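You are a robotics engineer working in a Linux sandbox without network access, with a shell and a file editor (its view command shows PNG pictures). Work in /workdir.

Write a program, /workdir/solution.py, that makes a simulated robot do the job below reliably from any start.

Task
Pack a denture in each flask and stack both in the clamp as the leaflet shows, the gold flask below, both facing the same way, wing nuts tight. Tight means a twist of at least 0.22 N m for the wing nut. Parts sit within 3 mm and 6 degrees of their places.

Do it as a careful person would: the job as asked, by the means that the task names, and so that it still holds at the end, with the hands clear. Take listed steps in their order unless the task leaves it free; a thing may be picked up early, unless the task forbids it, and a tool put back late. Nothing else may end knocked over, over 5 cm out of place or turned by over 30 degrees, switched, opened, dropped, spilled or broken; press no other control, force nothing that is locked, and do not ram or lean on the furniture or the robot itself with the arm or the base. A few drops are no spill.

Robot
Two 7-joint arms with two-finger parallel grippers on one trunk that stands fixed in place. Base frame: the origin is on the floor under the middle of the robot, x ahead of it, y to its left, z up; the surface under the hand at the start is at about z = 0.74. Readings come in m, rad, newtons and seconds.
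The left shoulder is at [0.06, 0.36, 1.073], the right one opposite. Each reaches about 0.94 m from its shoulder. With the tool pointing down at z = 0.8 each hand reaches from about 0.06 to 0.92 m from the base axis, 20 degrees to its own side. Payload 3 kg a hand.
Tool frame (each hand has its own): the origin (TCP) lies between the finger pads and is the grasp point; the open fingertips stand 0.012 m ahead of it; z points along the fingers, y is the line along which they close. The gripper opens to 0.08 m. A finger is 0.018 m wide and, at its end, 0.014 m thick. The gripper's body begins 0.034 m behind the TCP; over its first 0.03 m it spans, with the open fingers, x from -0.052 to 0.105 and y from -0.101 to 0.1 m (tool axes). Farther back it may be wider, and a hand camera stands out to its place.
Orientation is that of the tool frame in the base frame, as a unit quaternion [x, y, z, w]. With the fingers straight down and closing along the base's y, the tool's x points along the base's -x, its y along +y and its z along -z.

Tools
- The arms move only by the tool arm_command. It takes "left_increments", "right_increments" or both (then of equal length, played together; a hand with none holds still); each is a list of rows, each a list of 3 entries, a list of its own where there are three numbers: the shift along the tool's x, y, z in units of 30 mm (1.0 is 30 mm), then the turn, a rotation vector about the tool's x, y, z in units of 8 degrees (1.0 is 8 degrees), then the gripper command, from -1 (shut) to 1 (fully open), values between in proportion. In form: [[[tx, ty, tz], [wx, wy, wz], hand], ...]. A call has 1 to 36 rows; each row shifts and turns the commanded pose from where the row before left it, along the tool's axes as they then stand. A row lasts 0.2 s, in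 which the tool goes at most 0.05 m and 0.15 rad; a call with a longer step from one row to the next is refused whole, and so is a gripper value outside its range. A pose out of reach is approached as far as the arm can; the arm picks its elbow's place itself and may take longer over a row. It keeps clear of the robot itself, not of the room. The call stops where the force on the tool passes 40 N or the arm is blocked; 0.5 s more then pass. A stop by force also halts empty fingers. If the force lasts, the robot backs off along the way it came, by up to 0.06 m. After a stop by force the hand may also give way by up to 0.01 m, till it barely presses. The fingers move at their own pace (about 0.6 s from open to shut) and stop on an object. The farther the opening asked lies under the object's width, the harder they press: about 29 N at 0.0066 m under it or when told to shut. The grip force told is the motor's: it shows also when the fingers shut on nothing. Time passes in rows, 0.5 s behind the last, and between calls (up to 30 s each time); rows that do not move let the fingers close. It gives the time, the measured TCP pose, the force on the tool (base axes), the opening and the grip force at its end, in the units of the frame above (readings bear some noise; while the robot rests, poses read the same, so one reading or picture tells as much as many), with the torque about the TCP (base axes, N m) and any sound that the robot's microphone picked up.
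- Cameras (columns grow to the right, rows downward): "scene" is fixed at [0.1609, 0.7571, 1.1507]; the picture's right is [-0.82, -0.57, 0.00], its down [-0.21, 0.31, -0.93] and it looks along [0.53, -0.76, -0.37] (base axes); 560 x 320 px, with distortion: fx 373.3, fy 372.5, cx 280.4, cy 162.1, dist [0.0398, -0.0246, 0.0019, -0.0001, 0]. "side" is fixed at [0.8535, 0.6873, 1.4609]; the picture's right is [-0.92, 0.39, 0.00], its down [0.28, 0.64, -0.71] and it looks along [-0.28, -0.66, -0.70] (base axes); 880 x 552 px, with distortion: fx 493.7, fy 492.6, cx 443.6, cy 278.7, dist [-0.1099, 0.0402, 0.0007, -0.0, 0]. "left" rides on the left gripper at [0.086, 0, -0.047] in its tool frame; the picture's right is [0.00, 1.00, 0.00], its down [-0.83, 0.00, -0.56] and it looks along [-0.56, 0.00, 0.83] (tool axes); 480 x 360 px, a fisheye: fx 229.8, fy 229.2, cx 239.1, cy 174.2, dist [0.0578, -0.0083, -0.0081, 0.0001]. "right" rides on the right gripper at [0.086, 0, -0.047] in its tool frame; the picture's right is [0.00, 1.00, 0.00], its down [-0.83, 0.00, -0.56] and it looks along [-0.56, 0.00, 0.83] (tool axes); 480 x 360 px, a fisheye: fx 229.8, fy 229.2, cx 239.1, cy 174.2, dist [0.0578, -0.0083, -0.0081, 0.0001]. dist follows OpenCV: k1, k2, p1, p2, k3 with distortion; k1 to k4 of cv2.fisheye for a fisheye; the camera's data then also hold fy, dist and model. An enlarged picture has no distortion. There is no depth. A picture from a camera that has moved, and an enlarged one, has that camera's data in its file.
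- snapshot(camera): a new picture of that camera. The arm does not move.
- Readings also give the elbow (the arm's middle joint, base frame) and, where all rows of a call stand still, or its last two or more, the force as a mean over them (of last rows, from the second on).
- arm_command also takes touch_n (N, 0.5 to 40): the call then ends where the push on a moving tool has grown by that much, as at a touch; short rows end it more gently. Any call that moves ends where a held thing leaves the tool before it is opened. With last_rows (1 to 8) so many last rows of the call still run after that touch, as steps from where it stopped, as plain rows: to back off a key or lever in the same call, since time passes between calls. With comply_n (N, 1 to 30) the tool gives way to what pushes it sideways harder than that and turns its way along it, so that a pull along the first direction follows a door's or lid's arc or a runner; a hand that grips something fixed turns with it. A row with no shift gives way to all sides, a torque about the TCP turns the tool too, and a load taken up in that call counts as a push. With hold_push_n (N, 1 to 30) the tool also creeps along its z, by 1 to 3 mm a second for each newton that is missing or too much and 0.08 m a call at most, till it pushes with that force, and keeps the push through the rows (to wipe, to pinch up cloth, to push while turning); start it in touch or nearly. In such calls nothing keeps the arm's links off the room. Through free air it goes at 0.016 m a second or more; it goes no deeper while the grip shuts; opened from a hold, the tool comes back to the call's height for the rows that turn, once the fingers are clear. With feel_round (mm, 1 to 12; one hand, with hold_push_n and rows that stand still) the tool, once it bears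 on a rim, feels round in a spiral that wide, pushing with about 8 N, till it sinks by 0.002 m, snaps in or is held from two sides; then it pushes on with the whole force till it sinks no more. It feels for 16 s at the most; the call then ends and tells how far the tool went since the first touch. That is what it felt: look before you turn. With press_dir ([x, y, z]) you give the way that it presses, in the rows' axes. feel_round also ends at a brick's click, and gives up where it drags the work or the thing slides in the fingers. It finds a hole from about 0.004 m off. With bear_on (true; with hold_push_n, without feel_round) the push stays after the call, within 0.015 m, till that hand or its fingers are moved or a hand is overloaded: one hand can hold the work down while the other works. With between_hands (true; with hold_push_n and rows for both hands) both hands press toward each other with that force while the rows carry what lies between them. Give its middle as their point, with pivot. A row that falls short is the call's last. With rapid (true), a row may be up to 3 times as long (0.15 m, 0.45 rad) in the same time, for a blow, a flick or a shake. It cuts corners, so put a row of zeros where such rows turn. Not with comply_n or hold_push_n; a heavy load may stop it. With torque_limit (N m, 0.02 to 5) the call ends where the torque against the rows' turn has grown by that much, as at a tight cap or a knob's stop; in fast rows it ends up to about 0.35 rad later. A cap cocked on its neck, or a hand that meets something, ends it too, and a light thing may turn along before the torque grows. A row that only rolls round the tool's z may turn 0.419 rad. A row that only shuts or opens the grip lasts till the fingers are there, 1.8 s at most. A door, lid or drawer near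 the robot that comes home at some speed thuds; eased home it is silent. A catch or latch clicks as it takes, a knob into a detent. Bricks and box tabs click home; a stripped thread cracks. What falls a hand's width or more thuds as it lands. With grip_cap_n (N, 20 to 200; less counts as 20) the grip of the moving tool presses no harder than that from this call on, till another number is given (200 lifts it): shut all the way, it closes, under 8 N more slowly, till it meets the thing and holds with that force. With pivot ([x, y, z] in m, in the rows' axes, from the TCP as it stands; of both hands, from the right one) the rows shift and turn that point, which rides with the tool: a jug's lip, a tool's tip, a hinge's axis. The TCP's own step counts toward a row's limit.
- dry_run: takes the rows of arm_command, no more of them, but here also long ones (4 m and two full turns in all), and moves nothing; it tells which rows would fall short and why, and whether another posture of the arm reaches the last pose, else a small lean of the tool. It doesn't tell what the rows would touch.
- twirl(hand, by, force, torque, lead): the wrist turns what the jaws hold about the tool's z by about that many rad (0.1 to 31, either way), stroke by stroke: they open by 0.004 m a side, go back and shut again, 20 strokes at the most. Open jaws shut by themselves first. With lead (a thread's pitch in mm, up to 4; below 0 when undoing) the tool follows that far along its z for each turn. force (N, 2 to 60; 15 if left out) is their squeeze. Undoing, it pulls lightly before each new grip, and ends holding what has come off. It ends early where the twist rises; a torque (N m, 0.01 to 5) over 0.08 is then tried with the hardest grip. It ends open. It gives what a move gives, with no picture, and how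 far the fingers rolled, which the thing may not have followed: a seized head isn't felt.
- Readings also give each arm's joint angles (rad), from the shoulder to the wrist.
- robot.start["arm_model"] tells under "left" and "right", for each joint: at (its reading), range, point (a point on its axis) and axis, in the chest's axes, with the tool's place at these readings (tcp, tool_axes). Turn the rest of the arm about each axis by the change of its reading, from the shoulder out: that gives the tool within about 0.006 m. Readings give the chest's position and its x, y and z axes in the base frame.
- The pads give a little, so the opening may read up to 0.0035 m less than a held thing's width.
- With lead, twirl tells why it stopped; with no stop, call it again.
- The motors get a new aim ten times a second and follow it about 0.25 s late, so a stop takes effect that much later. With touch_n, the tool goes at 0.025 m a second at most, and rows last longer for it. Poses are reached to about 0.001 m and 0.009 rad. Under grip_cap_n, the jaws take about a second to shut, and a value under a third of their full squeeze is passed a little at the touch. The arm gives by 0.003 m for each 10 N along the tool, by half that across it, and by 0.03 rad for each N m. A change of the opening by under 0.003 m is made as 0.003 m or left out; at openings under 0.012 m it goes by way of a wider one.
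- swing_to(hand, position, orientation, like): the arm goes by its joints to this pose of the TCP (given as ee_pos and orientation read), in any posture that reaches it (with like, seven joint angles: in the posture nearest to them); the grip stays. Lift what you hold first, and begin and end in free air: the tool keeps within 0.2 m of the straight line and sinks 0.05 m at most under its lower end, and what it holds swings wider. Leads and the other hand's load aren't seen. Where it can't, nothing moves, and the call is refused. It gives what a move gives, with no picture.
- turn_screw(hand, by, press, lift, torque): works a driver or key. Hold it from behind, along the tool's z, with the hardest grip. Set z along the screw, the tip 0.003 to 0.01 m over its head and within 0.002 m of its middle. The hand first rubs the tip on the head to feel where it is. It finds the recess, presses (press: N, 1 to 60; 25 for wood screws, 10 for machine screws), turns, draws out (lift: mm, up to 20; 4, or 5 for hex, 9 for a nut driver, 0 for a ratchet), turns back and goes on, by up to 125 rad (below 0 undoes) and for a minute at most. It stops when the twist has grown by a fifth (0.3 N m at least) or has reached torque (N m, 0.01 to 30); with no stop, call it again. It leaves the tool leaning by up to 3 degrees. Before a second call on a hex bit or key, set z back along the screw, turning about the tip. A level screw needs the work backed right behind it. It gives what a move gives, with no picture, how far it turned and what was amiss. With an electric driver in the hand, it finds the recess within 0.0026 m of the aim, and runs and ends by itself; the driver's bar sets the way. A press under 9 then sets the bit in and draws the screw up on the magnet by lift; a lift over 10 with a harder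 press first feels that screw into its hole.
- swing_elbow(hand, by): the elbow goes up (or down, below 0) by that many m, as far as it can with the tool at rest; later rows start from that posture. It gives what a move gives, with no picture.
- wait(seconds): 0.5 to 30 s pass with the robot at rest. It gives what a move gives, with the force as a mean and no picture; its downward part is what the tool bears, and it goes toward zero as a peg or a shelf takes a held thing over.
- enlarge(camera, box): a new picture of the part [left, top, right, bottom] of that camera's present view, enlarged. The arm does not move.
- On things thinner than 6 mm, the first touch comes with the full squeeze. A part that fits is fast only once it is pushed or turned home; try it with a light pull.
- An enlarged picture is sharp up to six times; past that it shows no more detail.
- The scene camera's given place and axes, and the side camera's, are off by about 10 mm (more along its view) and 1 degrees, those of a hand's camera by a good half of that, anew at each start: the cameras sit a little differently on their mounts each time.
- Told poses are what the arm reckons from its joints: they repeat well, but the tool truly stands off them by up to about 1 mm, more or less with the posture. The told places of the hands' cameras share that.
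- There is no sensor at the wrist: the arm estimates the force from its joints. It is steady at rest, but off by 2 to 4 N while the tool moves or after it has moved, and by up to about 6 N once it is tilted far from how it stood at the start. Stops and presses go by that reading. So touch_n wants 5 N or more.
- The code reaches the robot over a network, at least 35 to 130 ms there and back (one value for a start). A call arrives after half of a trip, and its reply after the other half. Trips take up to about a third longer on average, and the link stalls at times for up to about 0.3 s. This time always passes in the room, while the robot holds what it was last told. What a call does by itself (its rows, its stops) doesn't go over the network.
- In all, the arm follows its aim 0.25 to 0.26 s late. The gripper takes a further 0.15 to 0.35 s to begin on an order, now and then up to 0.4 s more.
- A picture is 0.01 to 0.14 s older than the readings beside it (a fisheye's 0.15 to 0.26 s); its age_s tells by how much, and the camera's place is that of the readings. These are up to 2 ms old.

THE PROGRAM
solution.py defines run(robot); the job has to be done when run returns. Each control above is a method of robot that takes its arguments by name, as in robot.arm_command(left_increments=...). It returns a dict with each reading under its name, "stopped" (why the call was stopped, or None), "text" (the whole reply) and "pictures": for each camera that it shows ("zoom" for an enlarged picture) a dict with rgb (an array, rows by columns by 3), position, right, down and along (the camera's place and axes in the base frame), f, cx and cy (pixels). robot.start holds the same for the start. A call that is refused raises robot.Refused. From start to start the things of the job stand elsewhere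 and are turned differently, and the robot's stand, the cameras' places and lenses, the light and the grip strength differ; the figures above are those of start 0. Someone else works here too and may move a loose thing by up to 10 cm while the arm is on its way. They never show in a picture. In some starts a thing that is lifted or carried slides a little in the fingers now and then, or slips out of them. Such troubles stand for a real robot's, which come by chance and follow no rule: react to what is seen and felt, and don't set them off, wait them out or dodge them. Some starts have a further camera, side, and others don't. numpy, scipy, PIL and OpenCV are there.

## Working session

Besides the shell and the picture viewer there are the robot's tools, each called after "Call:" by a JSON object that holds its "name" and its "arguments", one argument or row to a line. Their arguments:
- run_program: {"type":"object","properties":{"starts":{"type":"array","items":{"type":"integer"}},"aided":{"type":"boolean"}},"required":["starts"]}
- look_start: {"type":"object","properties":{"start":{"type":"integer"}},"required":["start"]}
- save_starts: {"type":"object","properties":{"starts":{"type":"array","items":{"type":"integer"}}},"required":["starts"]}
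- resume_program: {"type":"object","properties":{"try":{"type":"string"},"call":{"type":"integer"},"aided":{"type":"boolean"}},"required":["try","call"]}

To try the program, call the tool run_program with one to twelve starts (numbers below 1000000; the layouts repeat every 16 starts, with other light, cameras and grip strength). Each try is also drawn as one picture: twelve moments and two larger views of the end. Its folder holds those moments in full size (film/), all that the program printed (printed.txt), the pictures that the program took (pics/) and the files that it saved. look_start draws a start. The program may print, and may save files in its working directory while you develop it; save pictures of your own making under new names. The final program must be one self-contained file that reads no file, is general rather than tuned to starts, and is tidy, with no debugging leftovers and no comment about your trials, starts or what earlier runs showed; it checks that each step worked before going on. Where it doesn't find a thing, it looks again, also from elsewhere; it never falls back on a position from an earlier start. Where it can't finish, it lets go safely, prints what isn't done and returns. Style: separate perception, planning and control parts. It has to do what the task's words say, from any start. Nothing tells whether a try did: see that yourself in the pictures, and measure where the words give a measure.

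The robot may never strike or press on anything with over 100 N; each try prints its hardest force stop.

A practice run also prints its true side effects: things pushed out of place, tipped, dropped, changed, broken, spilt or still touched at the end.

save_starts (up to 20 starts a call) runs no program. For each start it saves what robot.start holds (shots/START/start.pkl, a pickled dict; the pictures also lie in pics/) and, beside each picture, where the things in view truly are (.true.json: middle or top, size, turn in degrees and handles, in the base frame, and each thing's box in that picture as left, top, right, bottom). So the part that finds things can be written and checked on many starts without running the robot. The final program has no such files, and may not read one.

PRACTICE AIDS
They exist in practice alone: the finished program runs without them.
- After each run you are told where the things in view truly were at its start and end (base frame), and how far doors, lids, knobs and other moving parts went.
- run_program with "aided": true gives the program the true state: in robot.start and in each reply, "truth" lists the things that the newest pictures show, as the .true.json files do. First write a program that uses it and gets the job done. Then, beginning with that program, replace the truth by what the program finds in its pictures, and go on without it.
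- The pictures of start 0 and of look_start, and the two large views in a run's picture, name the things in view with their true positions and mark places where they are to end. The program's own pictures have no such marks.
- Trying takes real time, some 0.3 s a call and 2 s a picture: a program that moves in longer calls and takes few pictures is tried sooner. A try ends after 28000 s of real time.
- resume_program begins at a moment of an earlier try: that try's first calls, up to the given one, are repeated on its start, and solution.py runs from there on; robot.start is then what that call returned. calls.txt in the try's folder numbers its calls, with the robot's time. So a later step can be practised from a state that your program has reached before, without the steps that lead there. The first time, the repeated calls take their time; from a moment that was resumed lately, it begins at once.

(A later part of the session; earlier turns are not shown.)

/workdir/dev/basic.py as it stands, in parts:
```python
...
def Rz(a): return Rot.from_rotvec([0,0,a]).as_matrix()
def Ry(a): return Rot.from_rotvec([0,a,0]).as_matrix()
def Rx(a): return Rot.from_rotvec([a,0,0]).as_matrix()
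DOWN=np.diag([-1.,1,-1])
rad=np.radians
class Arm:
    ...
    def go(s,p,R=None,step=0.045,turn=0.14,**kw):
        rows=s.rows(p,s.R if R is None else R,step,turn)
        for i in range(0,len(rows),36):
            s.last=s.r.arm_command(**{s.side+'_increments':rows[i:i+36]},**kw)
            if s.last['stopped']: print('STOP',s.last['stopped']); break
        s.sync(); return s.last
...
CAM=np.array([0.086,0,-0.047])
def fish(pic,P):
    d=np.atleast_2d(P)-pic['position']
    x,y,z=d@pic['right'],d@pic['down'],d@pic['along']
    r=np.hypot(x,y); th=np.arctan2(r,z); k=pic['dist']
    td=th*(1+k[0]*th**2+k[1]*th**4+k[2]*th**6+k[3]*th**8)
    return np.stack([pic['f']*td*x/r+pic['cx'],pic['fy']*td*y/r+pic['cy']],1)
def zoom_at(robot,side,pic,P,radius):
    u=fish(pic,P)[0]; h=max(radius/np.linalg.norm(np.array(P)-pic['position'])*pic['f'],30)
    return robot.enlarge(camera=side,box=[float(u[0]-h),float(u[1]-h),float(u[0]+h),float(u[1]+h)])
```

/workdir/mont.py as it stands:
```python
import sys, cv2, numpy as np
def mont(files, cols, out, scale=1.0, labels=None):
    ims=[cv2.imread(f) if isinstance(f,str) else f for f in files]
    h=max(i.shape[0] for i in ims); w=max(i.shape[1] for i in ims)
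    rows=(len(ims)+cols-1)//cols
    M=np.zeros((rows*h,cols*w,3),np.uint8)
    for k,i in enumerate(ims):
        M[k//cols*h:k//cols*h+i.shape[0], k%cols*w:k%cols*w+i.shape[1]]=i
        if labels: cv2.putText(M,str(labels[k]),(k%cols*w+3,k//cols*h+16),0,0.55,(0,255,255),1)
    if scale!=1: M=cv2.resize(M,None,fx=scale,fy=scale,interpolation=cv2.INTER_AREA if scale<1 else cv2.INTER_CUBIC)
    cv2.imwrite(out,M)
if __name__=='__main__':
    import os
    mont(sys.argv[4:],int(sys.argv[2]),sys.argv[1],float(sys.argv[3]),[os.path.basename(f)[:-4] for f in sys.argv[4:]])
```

View /workdir/tmp/a.png

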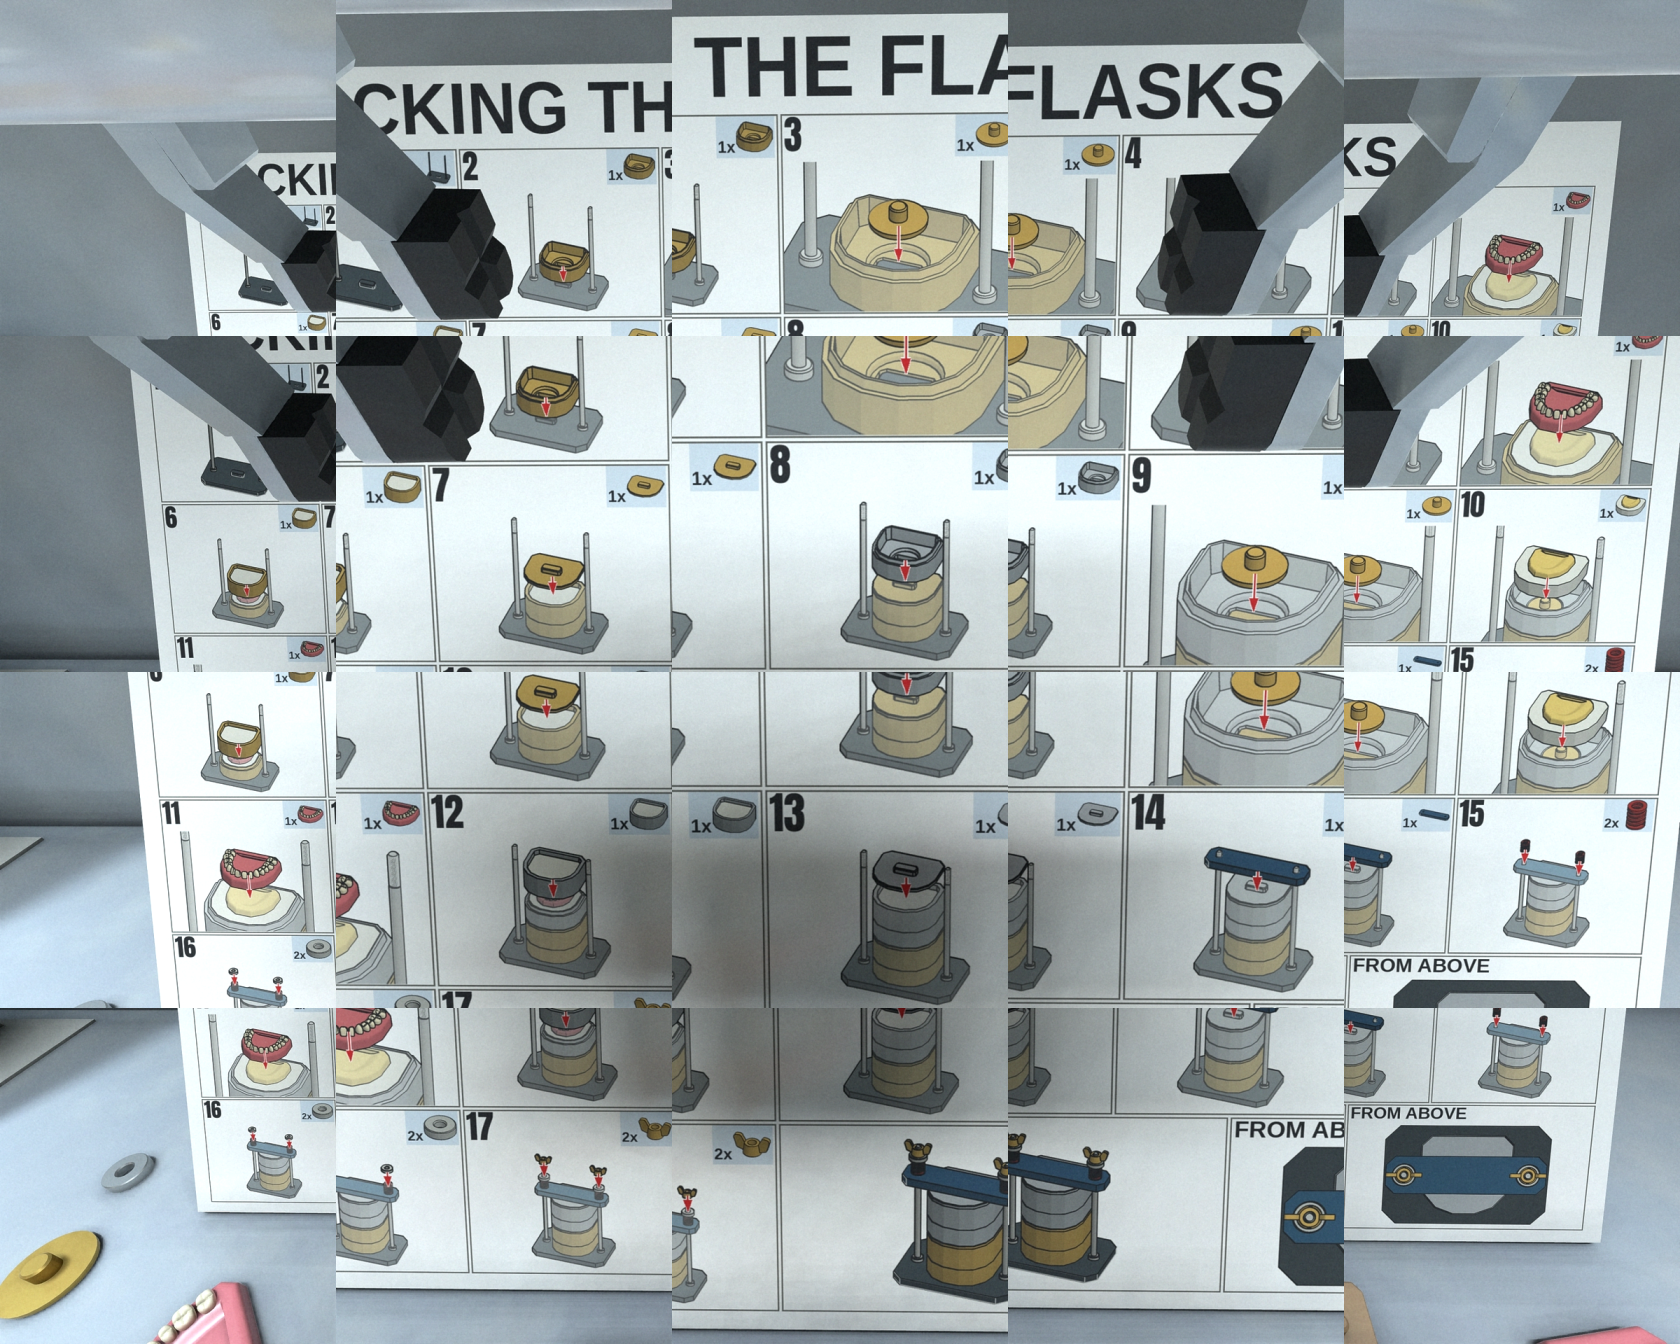

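View /workdir/tmp/b.png

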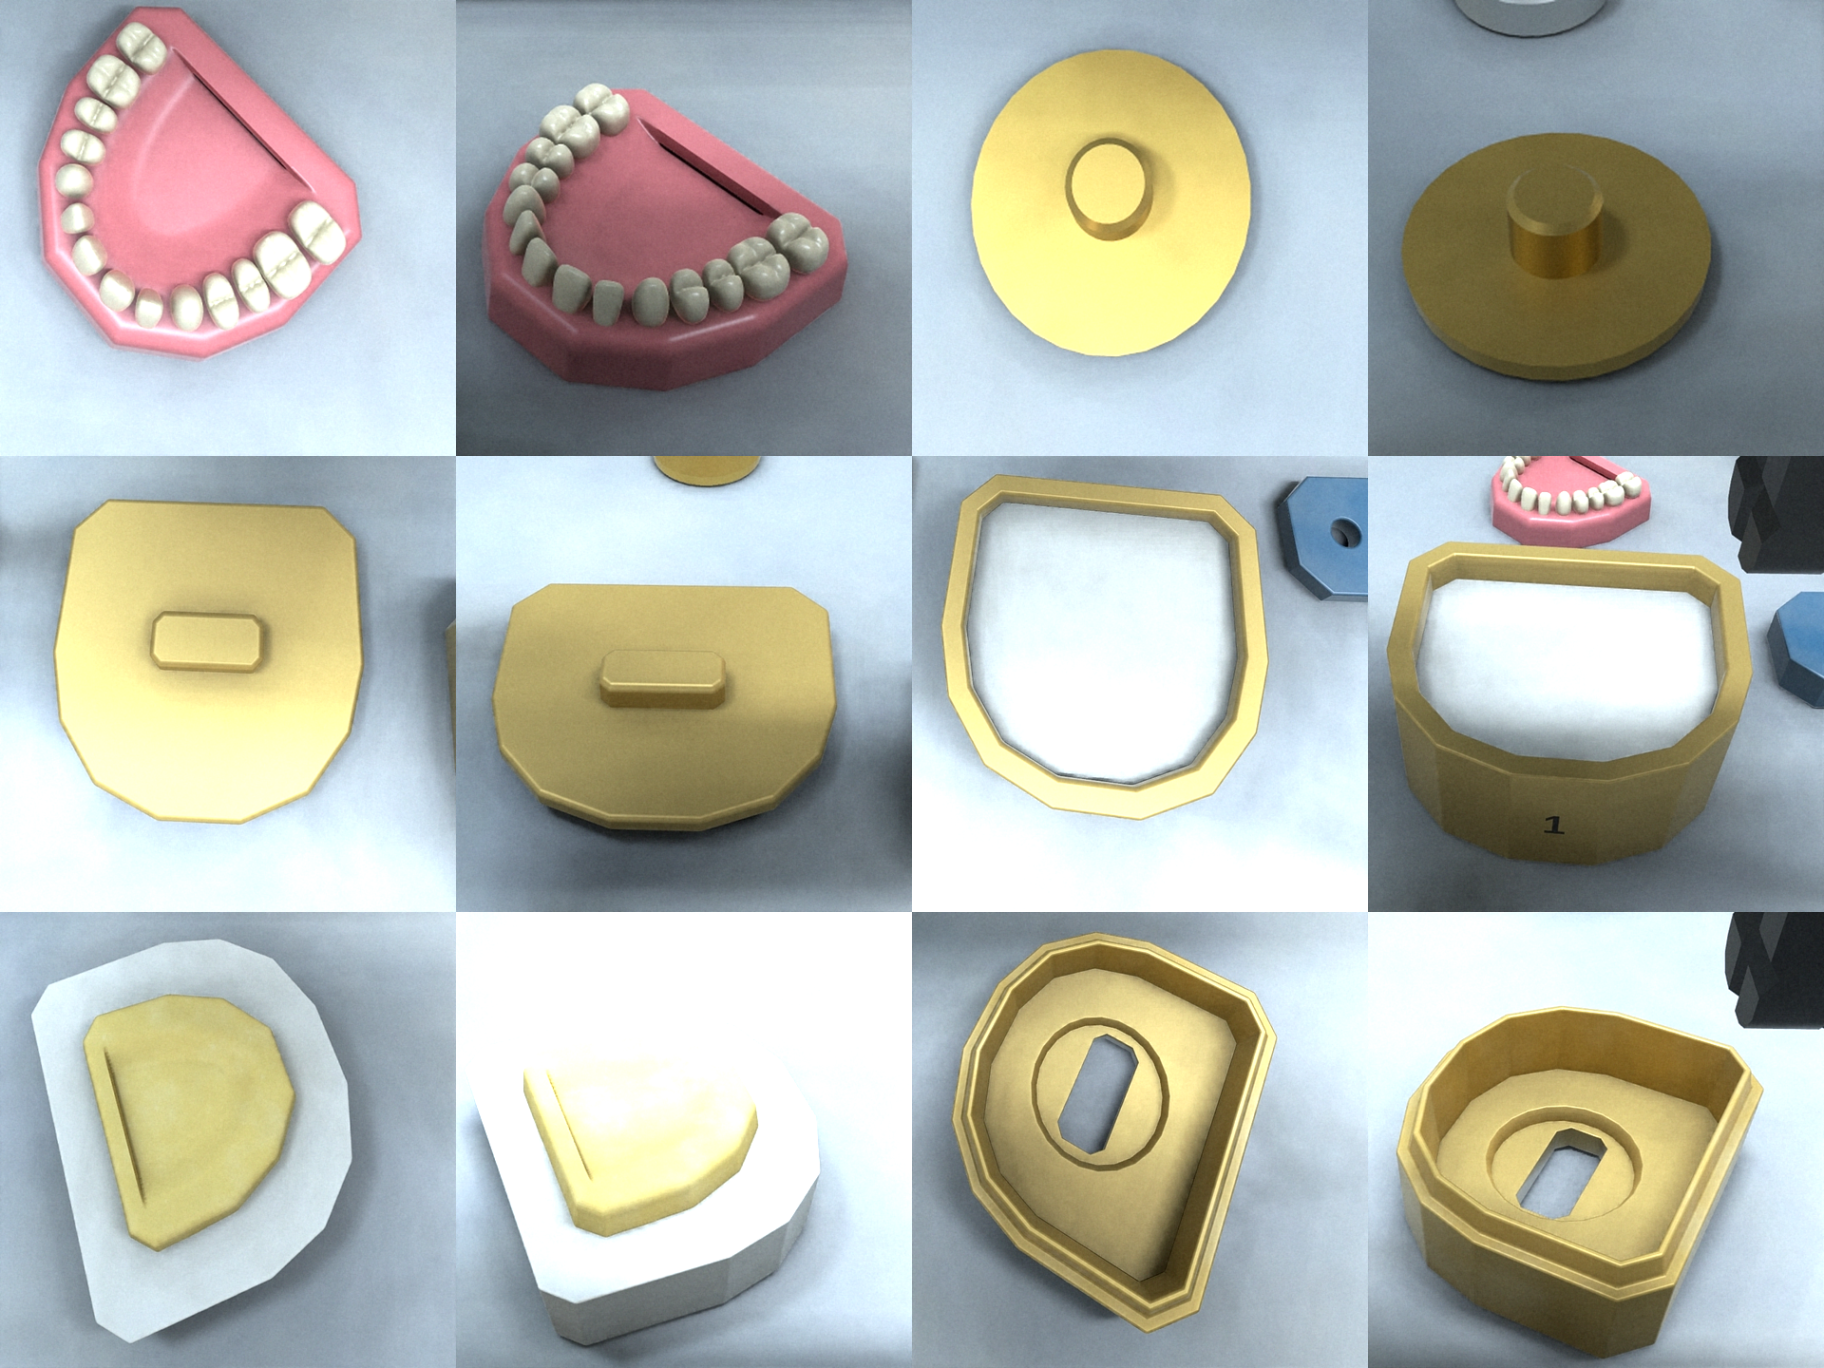

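```bash
cd /workdir; cat >> dev/basic.py <<'E'
CAMR=np.array([[0,-0.8262,-0.5635],[1,0,0],[0,-0.5635,0.8262]])
def aim(eye,target,az=None):
    eye=np.array(eye,float); a=np.array(target,float)-eye; a/=np.linalg.norm(a)
    if az is None: az=np.arctan2(a[1],a[0])
    r=np.array([-np.sin(az),np.cos(az),0]); r-=a*(r@a); r/=np.linalg.norm(r); d=np.cross(a,r)
    R=np.stack([r,d,a],1)@CAMR.T
    R=Rot.from_matrix(R).as_matrix()
    return eye-R@CAM,R
E
cat dev/basic.py > solution.py; cat >> solution.py <<'E'
def run(robot):
    L=Arm(robot,'left'); R=Arm(robot,'right')
    def shot(P,rad_):
        pic=robot.snapshot(camera='left')['pictures']['left']
        for p,r in zip(P,rad_): print(zoom_at(robot,'left',pic,p,r)['text'])
    R.go([0.55,-0.15,0.98],DOWN)
    L.go(*aim([0.55,0.2,1.06],[0.55,-0.15,1.06]))
    print(L.last['text'])
    shot([[0.53,-0.15,1.04],[0.5,-0.15,1.12]],[0.09,0.17])
    R.go([0.55,-0.15,0.98],Rz(rad(-90))@DOWN)
    shot([[0.55,-0.15,1.05],[0.5,-0.15,1.12]],[0.11,0.17])
    R.go([0.55,-0.15,0.98],Rz(rad(90))@DOWN)
    print(R.last['text'])
    shot([[0.55,-0.15,1.05]],[0.11])
    R.go([0.55,-0.15,0.98],DOWN)
    R.go([0.55,-0.1,1.06],Rx(rad(90))@DOWN)
    shot([[0.53,-0.15,1.06]],[0.12])
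    R.go([0.55,-0.25,1.06],DOWN)
    L.go([0.55,0.2,1.06],DOWN)
    L.go([0.55,0.06,1.0],DOWN)
    shot([[0.586,0.057,0.75],[0.592,0.119,0.93]],[0.1,0.02])
    L.go([0.72,0.06,1.0],DOWN)
    L.go([0.74,0.06,0.88],DOWN)
    shot([[0.689,0.084,0.746],[0.775,0.136,0.761],[0.735,0.051,0.743],[0.775,-0.02,0.75]],[0.09,0.02,0.02,0.03])
E
```

```text
(no output)
```

Call:
{"name": "run_program", "arguments": {
  "starts": [0],
  "aided": true
}}

```text
start 0: the program crashed; ended at 30 s after 26 calls; force stops 0; side effects: none; picture: runs/004_start0/film.png
truly, at the start (base frame, m): flask clamp middle [0.586, 0.057, 0.843], turned 84.0 degrees; gold flask bottom middle [0.439, 0.233, 0.756], turned 153.0 degrees; knock-out disc middle [0.812, 0.337, 0.747], turned 4.0 degrees; plaster mould middle [0.502, 0.373, 0.754], turned 21.0 degrees; upper denture middle [0.774, 0.228, 0.748], turned -136.0 degrees; gold flask top middle [0.657, 0.233, 0.758], turned -95.0 degrees; gold flask lid middle [0.688, 0.35, 0.749], turned -92.0 degrees; silver flask bottom middle [0.442, -0.052, 0.756], turned -81.0 degrees; knock-out disc middle [0.76, -0.261, 0.747], turned -63.0 degrees; plaster mould middle [0.478, -0.219, 0.754], turned -45.0 degrees; upper denture middle [0.78, -0.113, 0.748], turned -83.0 degrees; silver flask top middle [0.689, -0.121, 0.758], turned -85.0 degrees; silver flask lid middle [0.649, -0.299, 0.749], turned 94.0 degrees; pressure bar middle [0.689, 0.084, 0.746], turned -91.0 degrees; red spring middle [0.775, 0.136, 0.761], turned -177.0 degrees; thick washer middle [0.735, 0.051, 0.743], turned -135.0 degrees
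truly, at the end (base frame, m): flask clamp middle [0.586, 0.057, 0.843], turned 84.0 degrees; gold flask bottom middle [0.439, 0.233, 0.756], turned 153.0 degrees; knock-out disc middle [0.812, 0.337, 0.747], turned 4.0 degrees; plaster mould middle [0.502, 0.373, 0.754], turned 21.0 degrees; upper denture middle [0.774, 0.228, 0.748], turned -136.0 degrees; gold flask top middle [0.657, 0.233, 0.758], turned -95.0 degrees; gold flask lid middle [0.688, 0.35, 0.749], turned -92.0 degrees; silver flask bottom middle [0.442, -0.052, 0.756], turned -81.0 degrees; knock-out disc middle [0.76, -0.261, 0.747], turned -63.0 degrees; plaster mould middle [0.478, -0.219, 0.754], turned -45.0 degrees; upper denture middle [0.78, -0.113, 0.748], turned -83.0 degrees; silver flask top middle [0.689, -0.121, 0.758], turned -85.0 degrees; silver flask lid middle [0.649, -0.299, 0.749], turned 94.0 degrees; pressure bar middle [0.689, 0.084, 0.746], turned -91.0 degrees; red spring middle [0.775, 0.136, 0.761], turned -177.0 degrees; thick washer middle [0.735, 0.051, 0.743], turned -135.0 degrees
1.0]]
3.87 times; it has an f, cx and cy of its own
1.75 times; it has an f, cx and cy of its own
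3.13 times; it has an f, cx and cy of its own
1.75 times; it has an f, cx and cy of its own
time: 12.5
left_ee_pos: [0.5506, 0.1129, 1.1052]
left_orientation: [0.624, 0.625, -0.33, 0.332]
left_force: [1.5, 1.7, 2.4]
left_ft_torque: [-0.17, 0.04, -0.07]
left_finger_gap: 0.08
left_grip_force: 0.0
left_joint angles: [0.204, -0.087, 0.026, 2.244, 1.15, 1.082, -1.983]
left_elbow: [0.113, 0.347, 1.3951]
right_ee_pos: [0.5499, -0.1501, 0.98]
right_orientation: [0.95, 0.311, 0.004, 0.001]
right_force: [2.0, 0.2, -0.4]
right_ft_torque: [0.06, 0.17, -0.1]
right_finger_gap: 0.08
right_grip_force: 0.0
right_joint angles: [1.67, 1.719, -1.89, 2.119, 1.536, 1.911, 2.077]
right_elbow: [0.1069, -0.0369, 1.0521]
right hand out of reach, approached as far as the arm can: row 8 (row 8: joint 2, 7 at its end (1 is at the shoulder); short by 0.0 m and 0.122 rad)
right joints allow a turn about the tool's z of: [0.0, -5.76]
chest position: [0.0001, 0.0, 1.0731]
chest axes: [[1.0, 0.0001, -0.0001], [-0.0001, 1.0, 0.0], [0.0001, 0.0, 1.0]]
3.13 times; it has an f, cx and cy of its own
2.81 times; it has an f, cx and cy of its own
3.00 times; it has an f, cx and cy of its own
6.77 times; it has an f, cx and cy of its own
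Traceback (most recent call last):
  File "solution.py", line 71, in run
    shot([[0.689,0.084,0.746],[0.775,0.136,0.761],[0.735,0.051,0.743],[0.775,-0.02,0.75]],[0.09,0.02,0.02,0.03])
    ~~~~^^^^^^^^^^^^^^^^^^^^^^^^^^^^^^^^^^^^^^^^^^^^^^^^^^^^^^^^^^^^^^^^^^^^^^^^^^^^^^^^^^^^^^^^^^^^^^^^^^^^^^^^
  File "solution.py", line 52, in shot
    for p,r in zip(P,rad_): print(zoom_at(robot,'left',pic,p,r)['text'])
                                  ~~~~~~~^^^^^^^^^^^^^^^^^^^^^^
  File "solution.py", line 39, in zoom_at
    return robot.enlarge(camera=side,box=[float(u[0]-h),float(u[1]-h),float(u[0]+h),float(u[1]+h)])
           ~~~~~~~~~~~~~^^^^^^^^^^^^^^^^^^^^^^^^^^^^^^^^^^^^^^^^^^^^^^^^^^^^^^^^^^^^^^^^^^^^^^^^^^^
Refused: -32.149713368136716 is not a number from 0 to 360
```

```bash
cd /workdir; python3 -c "
from mont import *
import glob
fs=sorted(glob.glob('runs/004_start0/pics/*zoom.png'))
print(fs)
ims=[(255*(cv2.imread(f)[::-1,::-1]/255.)**0.7).astype(np.uint8) for f in fs]
mont(ims[:6],3,'tmp/a.png',1.1)
mont(ims[6:],3,'tmp/b.png',1.0)
"
```

```text
['runs/004_start0/pics/004_zoom.png', 'runs/004_start0/pics/005_zoom.png', 'runs/004_start0/pics/009_zoom.png', 'runs/004_start0/pics/010_zoom.png', 'runs/004_start0/pics/014_zoom.png', 'runs/004_start0/pics/019_zoom.png', 'runs/004_start0/pics/025_zoom.png', 'runs/004_start0/pics/026_zoom.png']
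```

View /workdir/tmp/a.png

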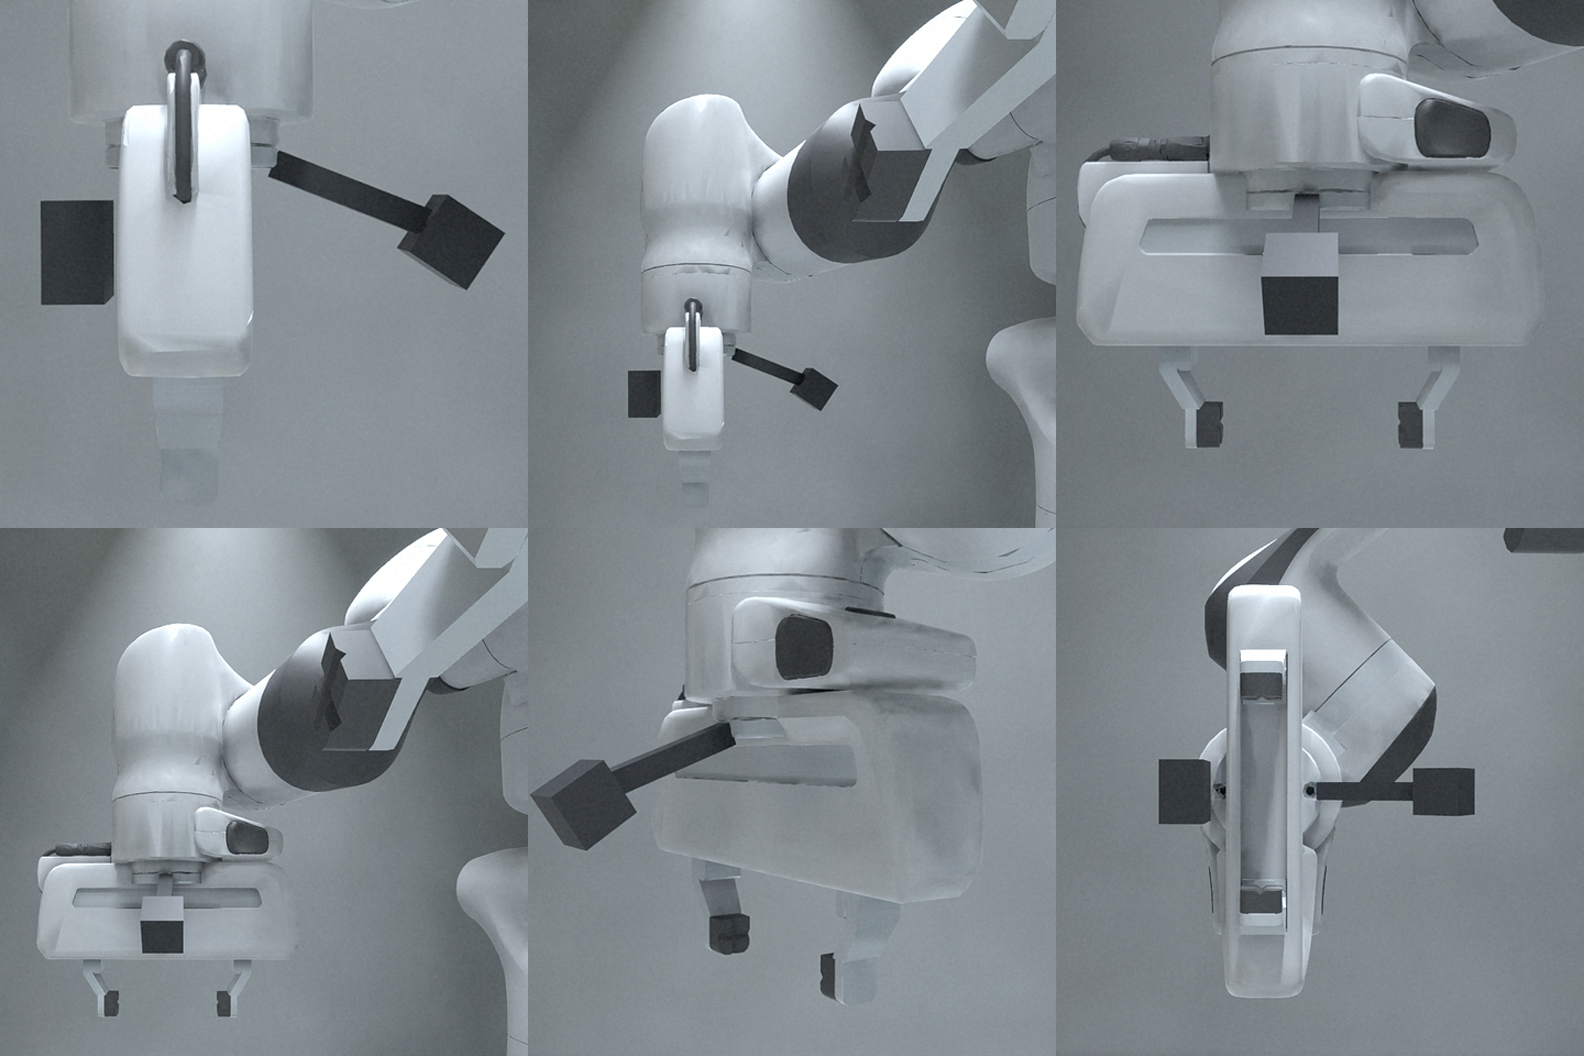

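View /workdir/tmp/b.png

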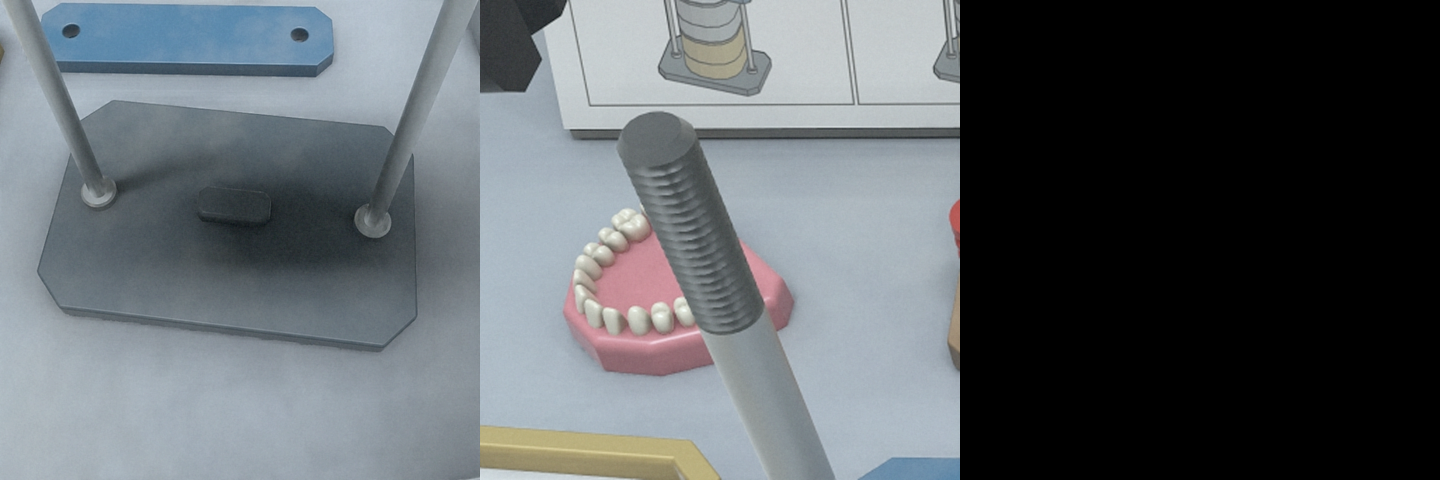

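```bash
cd /workdir
cat >> dev/basic.py <<'E'
def zoom_at(robot,side,pic,P,radius):
    u=fish(pic,P)[0]; h=max(radius/np.linalg.norm(np.array(P)-pic['position'])*pic['f'],36)
    u=np.clip(u,h,[480-h,360-h])
    return robot.enlarge(camera=side,box=[float(u[0]-h),float(u[1]-h),float(u[0]+h),float(u[1]+h)])
LOG=[]
def keep(r,side,tag,arm):
    z=dict(r['pictures']['zoom']); z.pop('rgb'); z.update(side=side,tag=tag,gap=arm.last[side+'_finger_gap'],q=arm.last[side+'_joint angles'],ee=arm.last[side+'_ee_pos'],ori=arm.last[side+'_orientation']); LOG.append(z)
    pickle.dump(LOG,open('log.pkl','wb'))
E
cat dev/basic.py > solution.py; cat >> solution.py <<'E'
def run(robot):
    A={s:Arm(robot,s) for s in ('left','right')}
    T=Ry(rad(18))@DOWN
    for s,g in (('left',1),('right',-1)):
        A[s].go([0.45,g*0.36,1.05],T)
    for s,g in (('left',1),('right',-1)):
        a=A[s]
        for box in ([60,225,185,350],[295,225,420,350]): keep(robot.enlarge(camera=s,box=box),s,'open',a)
        for x,y in ((0.40,0.34),(0.40,0.115),(0.58,0.115),(0.74,0.115),(0.74,0.34),(0.58,0.34)):
            a.go(np.array([x,g*y,1.10])-T@CAM,T)
            if 'reach' in a.last['text']: print(x,y,'reach')
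            a.go(a.p)
            keep(robot.enlarge(camera=s,box=[140,15,340,215]),s,'survey',a)
        a.go([0.45,g*0.36,1.05],T)
E
```

```text
(no output)
```

Call:
{"name": "run_program", "arguments": {
  "starts": [7]
}}

```text
start 7: the program ran to its end; ended at 37 s after 44 calls; force stops 0; side effects: none; picture: runs/005_start7/film.png
truly, at the start (base frame, m): flask clamp middle [0.599, 0.012, 0.843], turned -93.0 degrees; gold flask bottom middle [0.55, 0.198, 0.756], turned -121.0 degrees; knock-out disc middle [0.577, 0.315, 0.747], turned 60.0 degrees; plaster mould middle [0.468, 0.35, 0.754], turned -126.0 degrees; upper denture middle [0.838, 0.369, 0.748], turned -99.0 degrees; gold flask top middle [0.668, 0.168, 0.758], turned -89.0 degrees; gold flask lid middle [0.677, 0.278, 0.749], turned -92.0 degrees; silver flask bottom middle [0.42, -0.068, 0.756], turned 173.0 degrees; knock-out disc middle [0.594, -0.265, 0.747], turned -13.0 degrees; plaster mould middle [0.488, -0.253, 0.754], turned -115.0 degrees; upper denture middle [0.724, -0.159, 0.748], turned 96.0 degrees; silver flask top middle [0.841, -0.334, 0.758], turned 119.0 degrees; silver flask lid middle [0.679, -0.402, 0.749], turned -50.0 degrees; pressure bar middle [0.7, -0.021, 0.746], turned -94.0 degrees; red spring middle [0.792, 0.163, 0.751], turned 126.0 degrees; thick washer middle [0.803, 0.101, 0.751], turned -136.0 degrees
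truly, at the end (base frame, m): flask clamp middle [0.599, 0.012, 0.843], turned -93.0 degrees; gold flask bottom middle [0.55, 0.198, 0.756], turned -121.0 degrees; knock-out disc middle [0.577, 0.315, 0.747], turned 60.0 degrees; plaster mould middle [0.468, 0.35, 0.754], turned -126.0 degrees; upper denture middle [0.838, 0.369, 0.748], turned -99.0 degrees; gold flask top middle [0.668, 0.168, 0.758], turned -89.0 degrees; gold flask lid middle [0.677, 0.278, 0.749], turned -92.0 degrees; silver flask bottom middle [0.42, -0.068, 0.756], turned 173.0 degrees; knock-out disc middle [0.594, -0.265, 0.747], turned -13.0 degrees; plaster mould middle [0.488, -0.253, 0.754], turned -115.0 degrees; upper denture middle [0.724, -0.159, 0.748], turned 96.0 degrees; silver flask top middle [0.841, -0.334, 0.758], turned 119.0 degrees; silver flask lid middle [0.679, -0.402, 0.749], turned -50.0 degrees; pressure bar middle [0.7, -0.021, 0.746], turned -94.0 degrees; red spring middle [0.792, 0.163, 0.751], turned 126.0 degrees; thick washer middle [0.803, 0.101, 0.751], turned -136.0 degrees
0.74 0.115 reach
0.74 0.34 reach
0.74 0.115 reach
0.74 0.34 reach
```

```bash
cd /workdir; ls runs/005*; python3 -c "
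from mont import *
import glob
fs=sorted(glob.glob('runs/005_start7/pics/*zoom.png'))
mont(fs,4,'tmp/a.png',0.8)
"
```

```text
calls.txt
film
film.png
log.pkl
pics
printed.txt
solution.py
```

View /workdir/tmp/a.png

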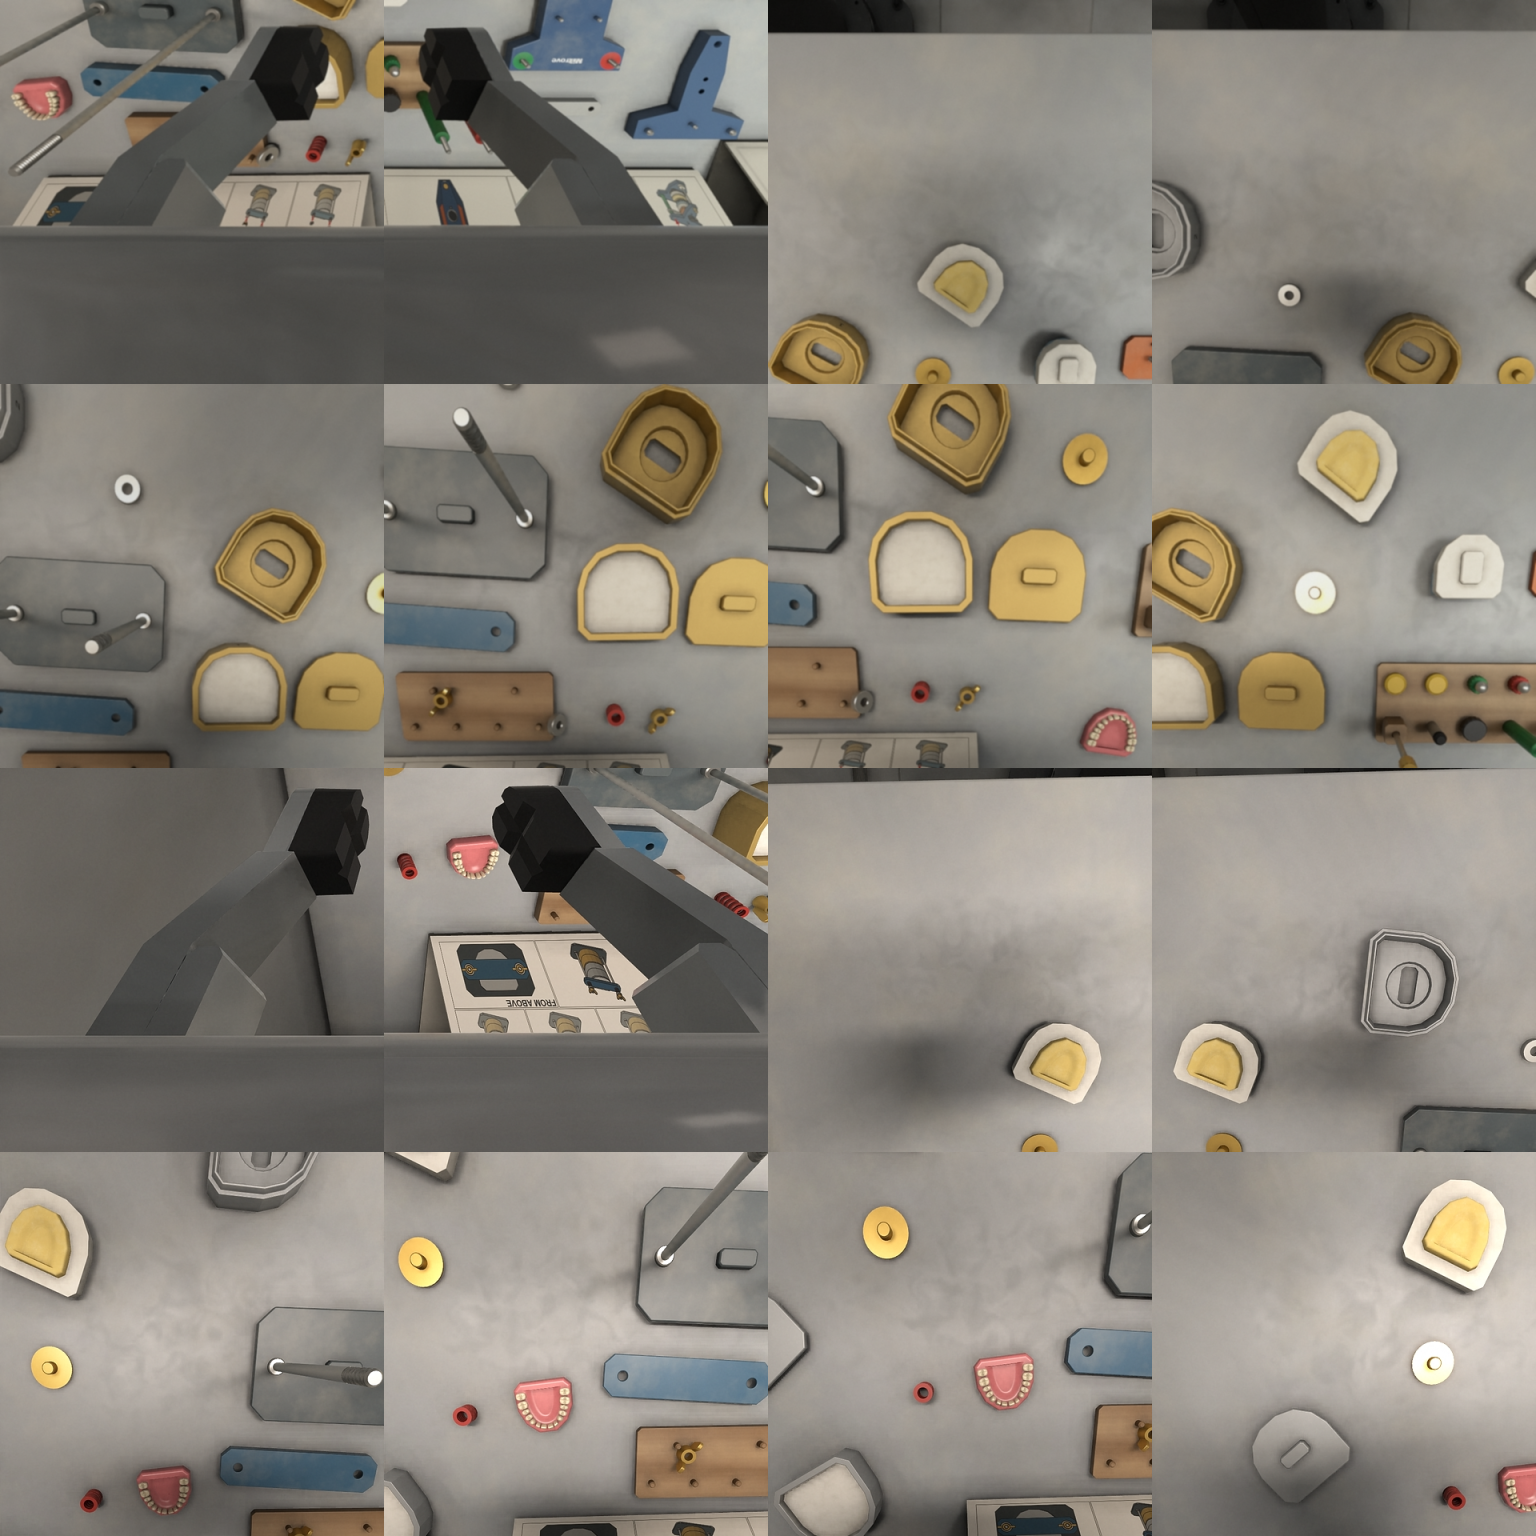

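```bash
cd /workdir; python3 - <<'E'
import pickle,numpy as np
np.set_printoptions(precision=4,suppress=True,linewidth=200)
from scipy.spatial.transform import Rotation as Rot
L=pickle.load(open('runs/005_start7/log.pkl','rb'))
for z in L:
    R=Rot.from_quat(z['ori']).as_matrix()
    print(z['side'],z['ee'],z['q'],z['f'], R.T@(z['position']-z['ee']), R.T@z['along'])
for s in range(0,16,3):
    st=pickle.load(open(f'shots/{s}/start.pkl','rb'))
    for side in ('left','right'):
        p=st['pictures'][side]; R=Rot.from_quat(st[side+'_orientation']).as_matrix()
        print(s,side,p['f'],p['fy'],p['cx'],p['cy'],p['dist'],p['rgb'].shape,R.T@(p['position']-st[side+'_ee_pos']),R.T@p['along'],st[side+'_joint angles'], st['arm_model'][side]['point'][0])
E
```

```text
left [0.4498, 0.3591, 1.0495] [0.026, -0.262, -0.023, 2.37, -0.003, 1.347, 0.005] 482.0 [ 0.0846  0.     -0.0479] [-0.5602  0.0016  0.8284]
left [0.4498, 0.3591, 1.0495] [0.026, -0.262, -0.023, 2.37, -0.003, 1.347, 0.005] 475.8 [ 0.0846 -0.0001 -0.0479] [-0.5602  0.0017  0.8284]
left [0.4671, 0.3407, 1.0292] [0.044, -0.185, -0.002, 2.347, 0.014, 1.293, 0.035] 443.4 [ 0.0845 -0.0002 -0.0476] [-0.5605  0.0016  0.8281]
left [0.4686, 0.1145, 1.0283] [0.251, -0.003, 0.236, 2.15, 0.15, 1.279, 0.422] 443.4 [ 0.0845  0.0003 -0.0474] [-0.5603 -0.0016  0.8283]
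left [0.6473, 0.1166, 1.0268] [0.222, 0.504, 0.176, 1.443, 0.031, 1.494, 0.382] 443.4 [ 0.0848  0.     -0.0478] [-0.5619 -0.0012  0.8272]
left [0.7376, 0.1159, 1.028] [0.269, 1.038, 0.145, 0.524, -0.017, 1.881, 0.36] 443.4 [ 0.0846  0.0001 -0.0476] [-0.5621  0.0003  0.827 ]
left [0.7618, 0.2003, 1.0277] [0.164, 1.063, 0.134, 0.476, -0.038, 1.906, 0.243] 443.4 [ 0.0847 -0.0001 -0.0476] [-0.561  -0.0007  0.8279]
left [0.6465, 0.3399, 1.0286] [0.0, 0.346, 0.035, 1.669, 0.003, 1.442, 0.037] 443.4 [ 0.0846 -0.0001 -0.0473] [-0.5627  0.0007  0.8266]
right [0.4495, -0.3604, 1.0501] [-0.003, -0.269, 0.002, 2.377, 0.002, 1.339, -0.005] 482.0 [ 0.0842  0.0003 -0.0469] [-0.5572 -0.002   0.8304]
right [0.4495, -0.3604, 1.0501] [-0.003, -0.269, 0.002, 2.377, 0.002, 1.339, -0.005] 475.8 [ 0.0844  0.0003 -0.0469] [-0.5573 -0.002   0.8303]
right [0.4677, -0.3397, 1.0284] [0.016, -0.175, 0.026, 2.337, 0.017, 1.304, 0.033] 443.4 [ 0.0848 -0.     -0.0467] [-0.5614 -0.0006  0.8275]
right [0.4681, -0.1155, 1.0272] [0.223, -0.007, 0.262, 2.154, 0.15, 1.278, 0.424] 443.4 [ 0.0849 -0.0001 -0.0468] [-0.5611 -0.0014  0.8278]
right [0.6468, -0.1153, 1.029] [0.204, 0.504, 0.202, 1.44, 0.017, 1.497, 0.396] 443.4 [ 0.0852  0.     -0.0465] [-0.5612 -0.0011  0.8277]
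right [0.7378, -0.1157, 1.0294] [0.262, 1.035, 0.168, 0.525, -0.033, 1.878, 0.367] 443.4 [ 0.0849 -0.0001 -0.0466] [-0.5625  0.0005  0.8267]
right [0.7591, -0.1905, 1.0283] [0.176, 1.072, 0.14, 0.459, -0.045, 1.916, 0.257] 443.4 [ 0.085  -0.0003 -0.0466] [-0.5615  0.0006  0.8274]
right [0.6469, -0.3402, 1.0283] [-0.073, 0.347, 0.12, 1.669, -0.024, 1.44, 0.056] 443.4 [ 0.0851 -0.0001 -0.0467] [-0.5621 -0.0008  0.8271]
0 left 229.8 229.2 239.1 174.2 [ 0.0578 -0.0083 -0.0081  0.0001] (360, 480, 3) [ 0.0841  0.0003 -0.0474] [-0.5635 -0.0008  0.8262] [0.122, 0.14, 0.089, 1.963, -0.014, 1.04, 0.215] [0.06, 0.36, 0.0]
0 right 229.8 229.2 239.1 174.2 [ 0.0578 -0.0083 -0.0081  0.0001] (360, 480, 3) [ 0.0851  0.     -0.0461] [-0.5641 -0.0007  0.8258] [0.199, -0.188, 0.091, 2.33, 0.021, 0.997, 0.278] [0.06, -0.36, 0.0]
3 left 229.8 229.2 239.1 174.2 [ 0.0578 -0.0083 -0.0081  0.0001] (360, 480, 3) [ 0.0849  0.0012 -0.0474] [-0.5615 -0.0001  0.8275] [0.323, -0.061, 0.096, 2.128, 0.007, 1.075, 0.415] [0.06, 0.36, 0.0]
3 right 229.8 229.2 239.1 174.2 [ 0.0578 -0.0083 -0.0081  0.0001] (360, 480, 3) [ 0.0852  0.0007 -0.0459] [-0.5618 -0.0004  0.8273] [0.143, 0.037, 0.082, 2.044, -0.003, 1.063, 0.225] [0.06, -0.36, 0.0]
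6 left 229.8 229.2 239.1 174.2 [ 0.0578 -0.0083 -0.0081  0.0001] (360, 480, 3) [ 0.0848  0.0001 -0.0472] [-0.5623  0.0001  0.8269] [0.082, -0.105, 0.054, 2.176, 0.007, 1.07, 0.133] [0.06, 0.36, 0.0]
6 right 229.8 229.2 239.1 174.2 [ 0.0578 -0.0083 -0.0081  0.0001] (360, 480, 3) [ 0.0855 -0.0002 -0.0466] [-0.5619  0.0001  0.8272] [0.222, -0.187, 0.089, 2.215, 0.019, 1.114, 0.304] [0.06, -0.36, 0.0]
9 left 229.8 229.2 239.1 174.2 [ 0.0578 -0.0083 -0.0081  0.0001] (360, 480, 3) [ 0.0849 -0.0008 -0.047 ] [-0.563   0.      0.8264] [0.113, -0.295, 0.143, 2.463, 0.051, 0.972, 0.222] [0.06, 0.36, 0.0]
9 right 229.8 229.2 239.1 174.2 [ 0.0578 -0.0083 -0.0081  0.0001] (360, 480, 3) [ 0.0851 -0.0007 -0.0461] [-0.5636  0.0012  0.8261] [0.094, 0.108, 0.037, 2.091, -0.003, 0.944, 0.134] [0.06, -0.36, 0.0]
12 left 229.8 229.2 239.1 174.2 [ 0.0578 -0.0083 -0.0081  0.0001] (360, 480, 3) [ 0.087  -0.0011 -0.0473] [-0.5605  0.      0.8281] [0.309, 0.014, 0.073, 2.094, -0.002, 1.033, 0.384] [0.06, 0.36, 0.0]
12 right 229.8 229.2 239.1 174.2 [ 0.0578 -0.0083 -0.0081  0.0001] (360, 480, 3) [ 0.0867 -0.0007 -0.0462] [-0.5613 -0.      0.8276] [0.084, -0.024, 0.014, 2.328, 0.0, 0.838, 0.094] [0.06, -0.36, 0.0]
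15 left 229.8 229.2 239.1 174.2 [ 0.0578 -0.0083 -0.0081  0.0001] (360, 480, 3) [ 0.0872  0.0006 -0.0472] [-0.5624  0.0009  0.8269] [0.29, 0.291, 0.087, 1.836, -0.03, 1.016, 0.391] [0.06, 0.36, 0.0]
15 right 229.8 229.2 239.1 174.2 [ 0.0578 -0.0083 -0.0081  0.0001] (360, 480, 3) [ 0.0864  0.0005 -0.0461] [-0.5624  0.0012  0.8268] [0.122, -0.218, 0.117, 2.515, 0.033, 0.843, 0.215] [0.06, -0.36, 0.0]
```

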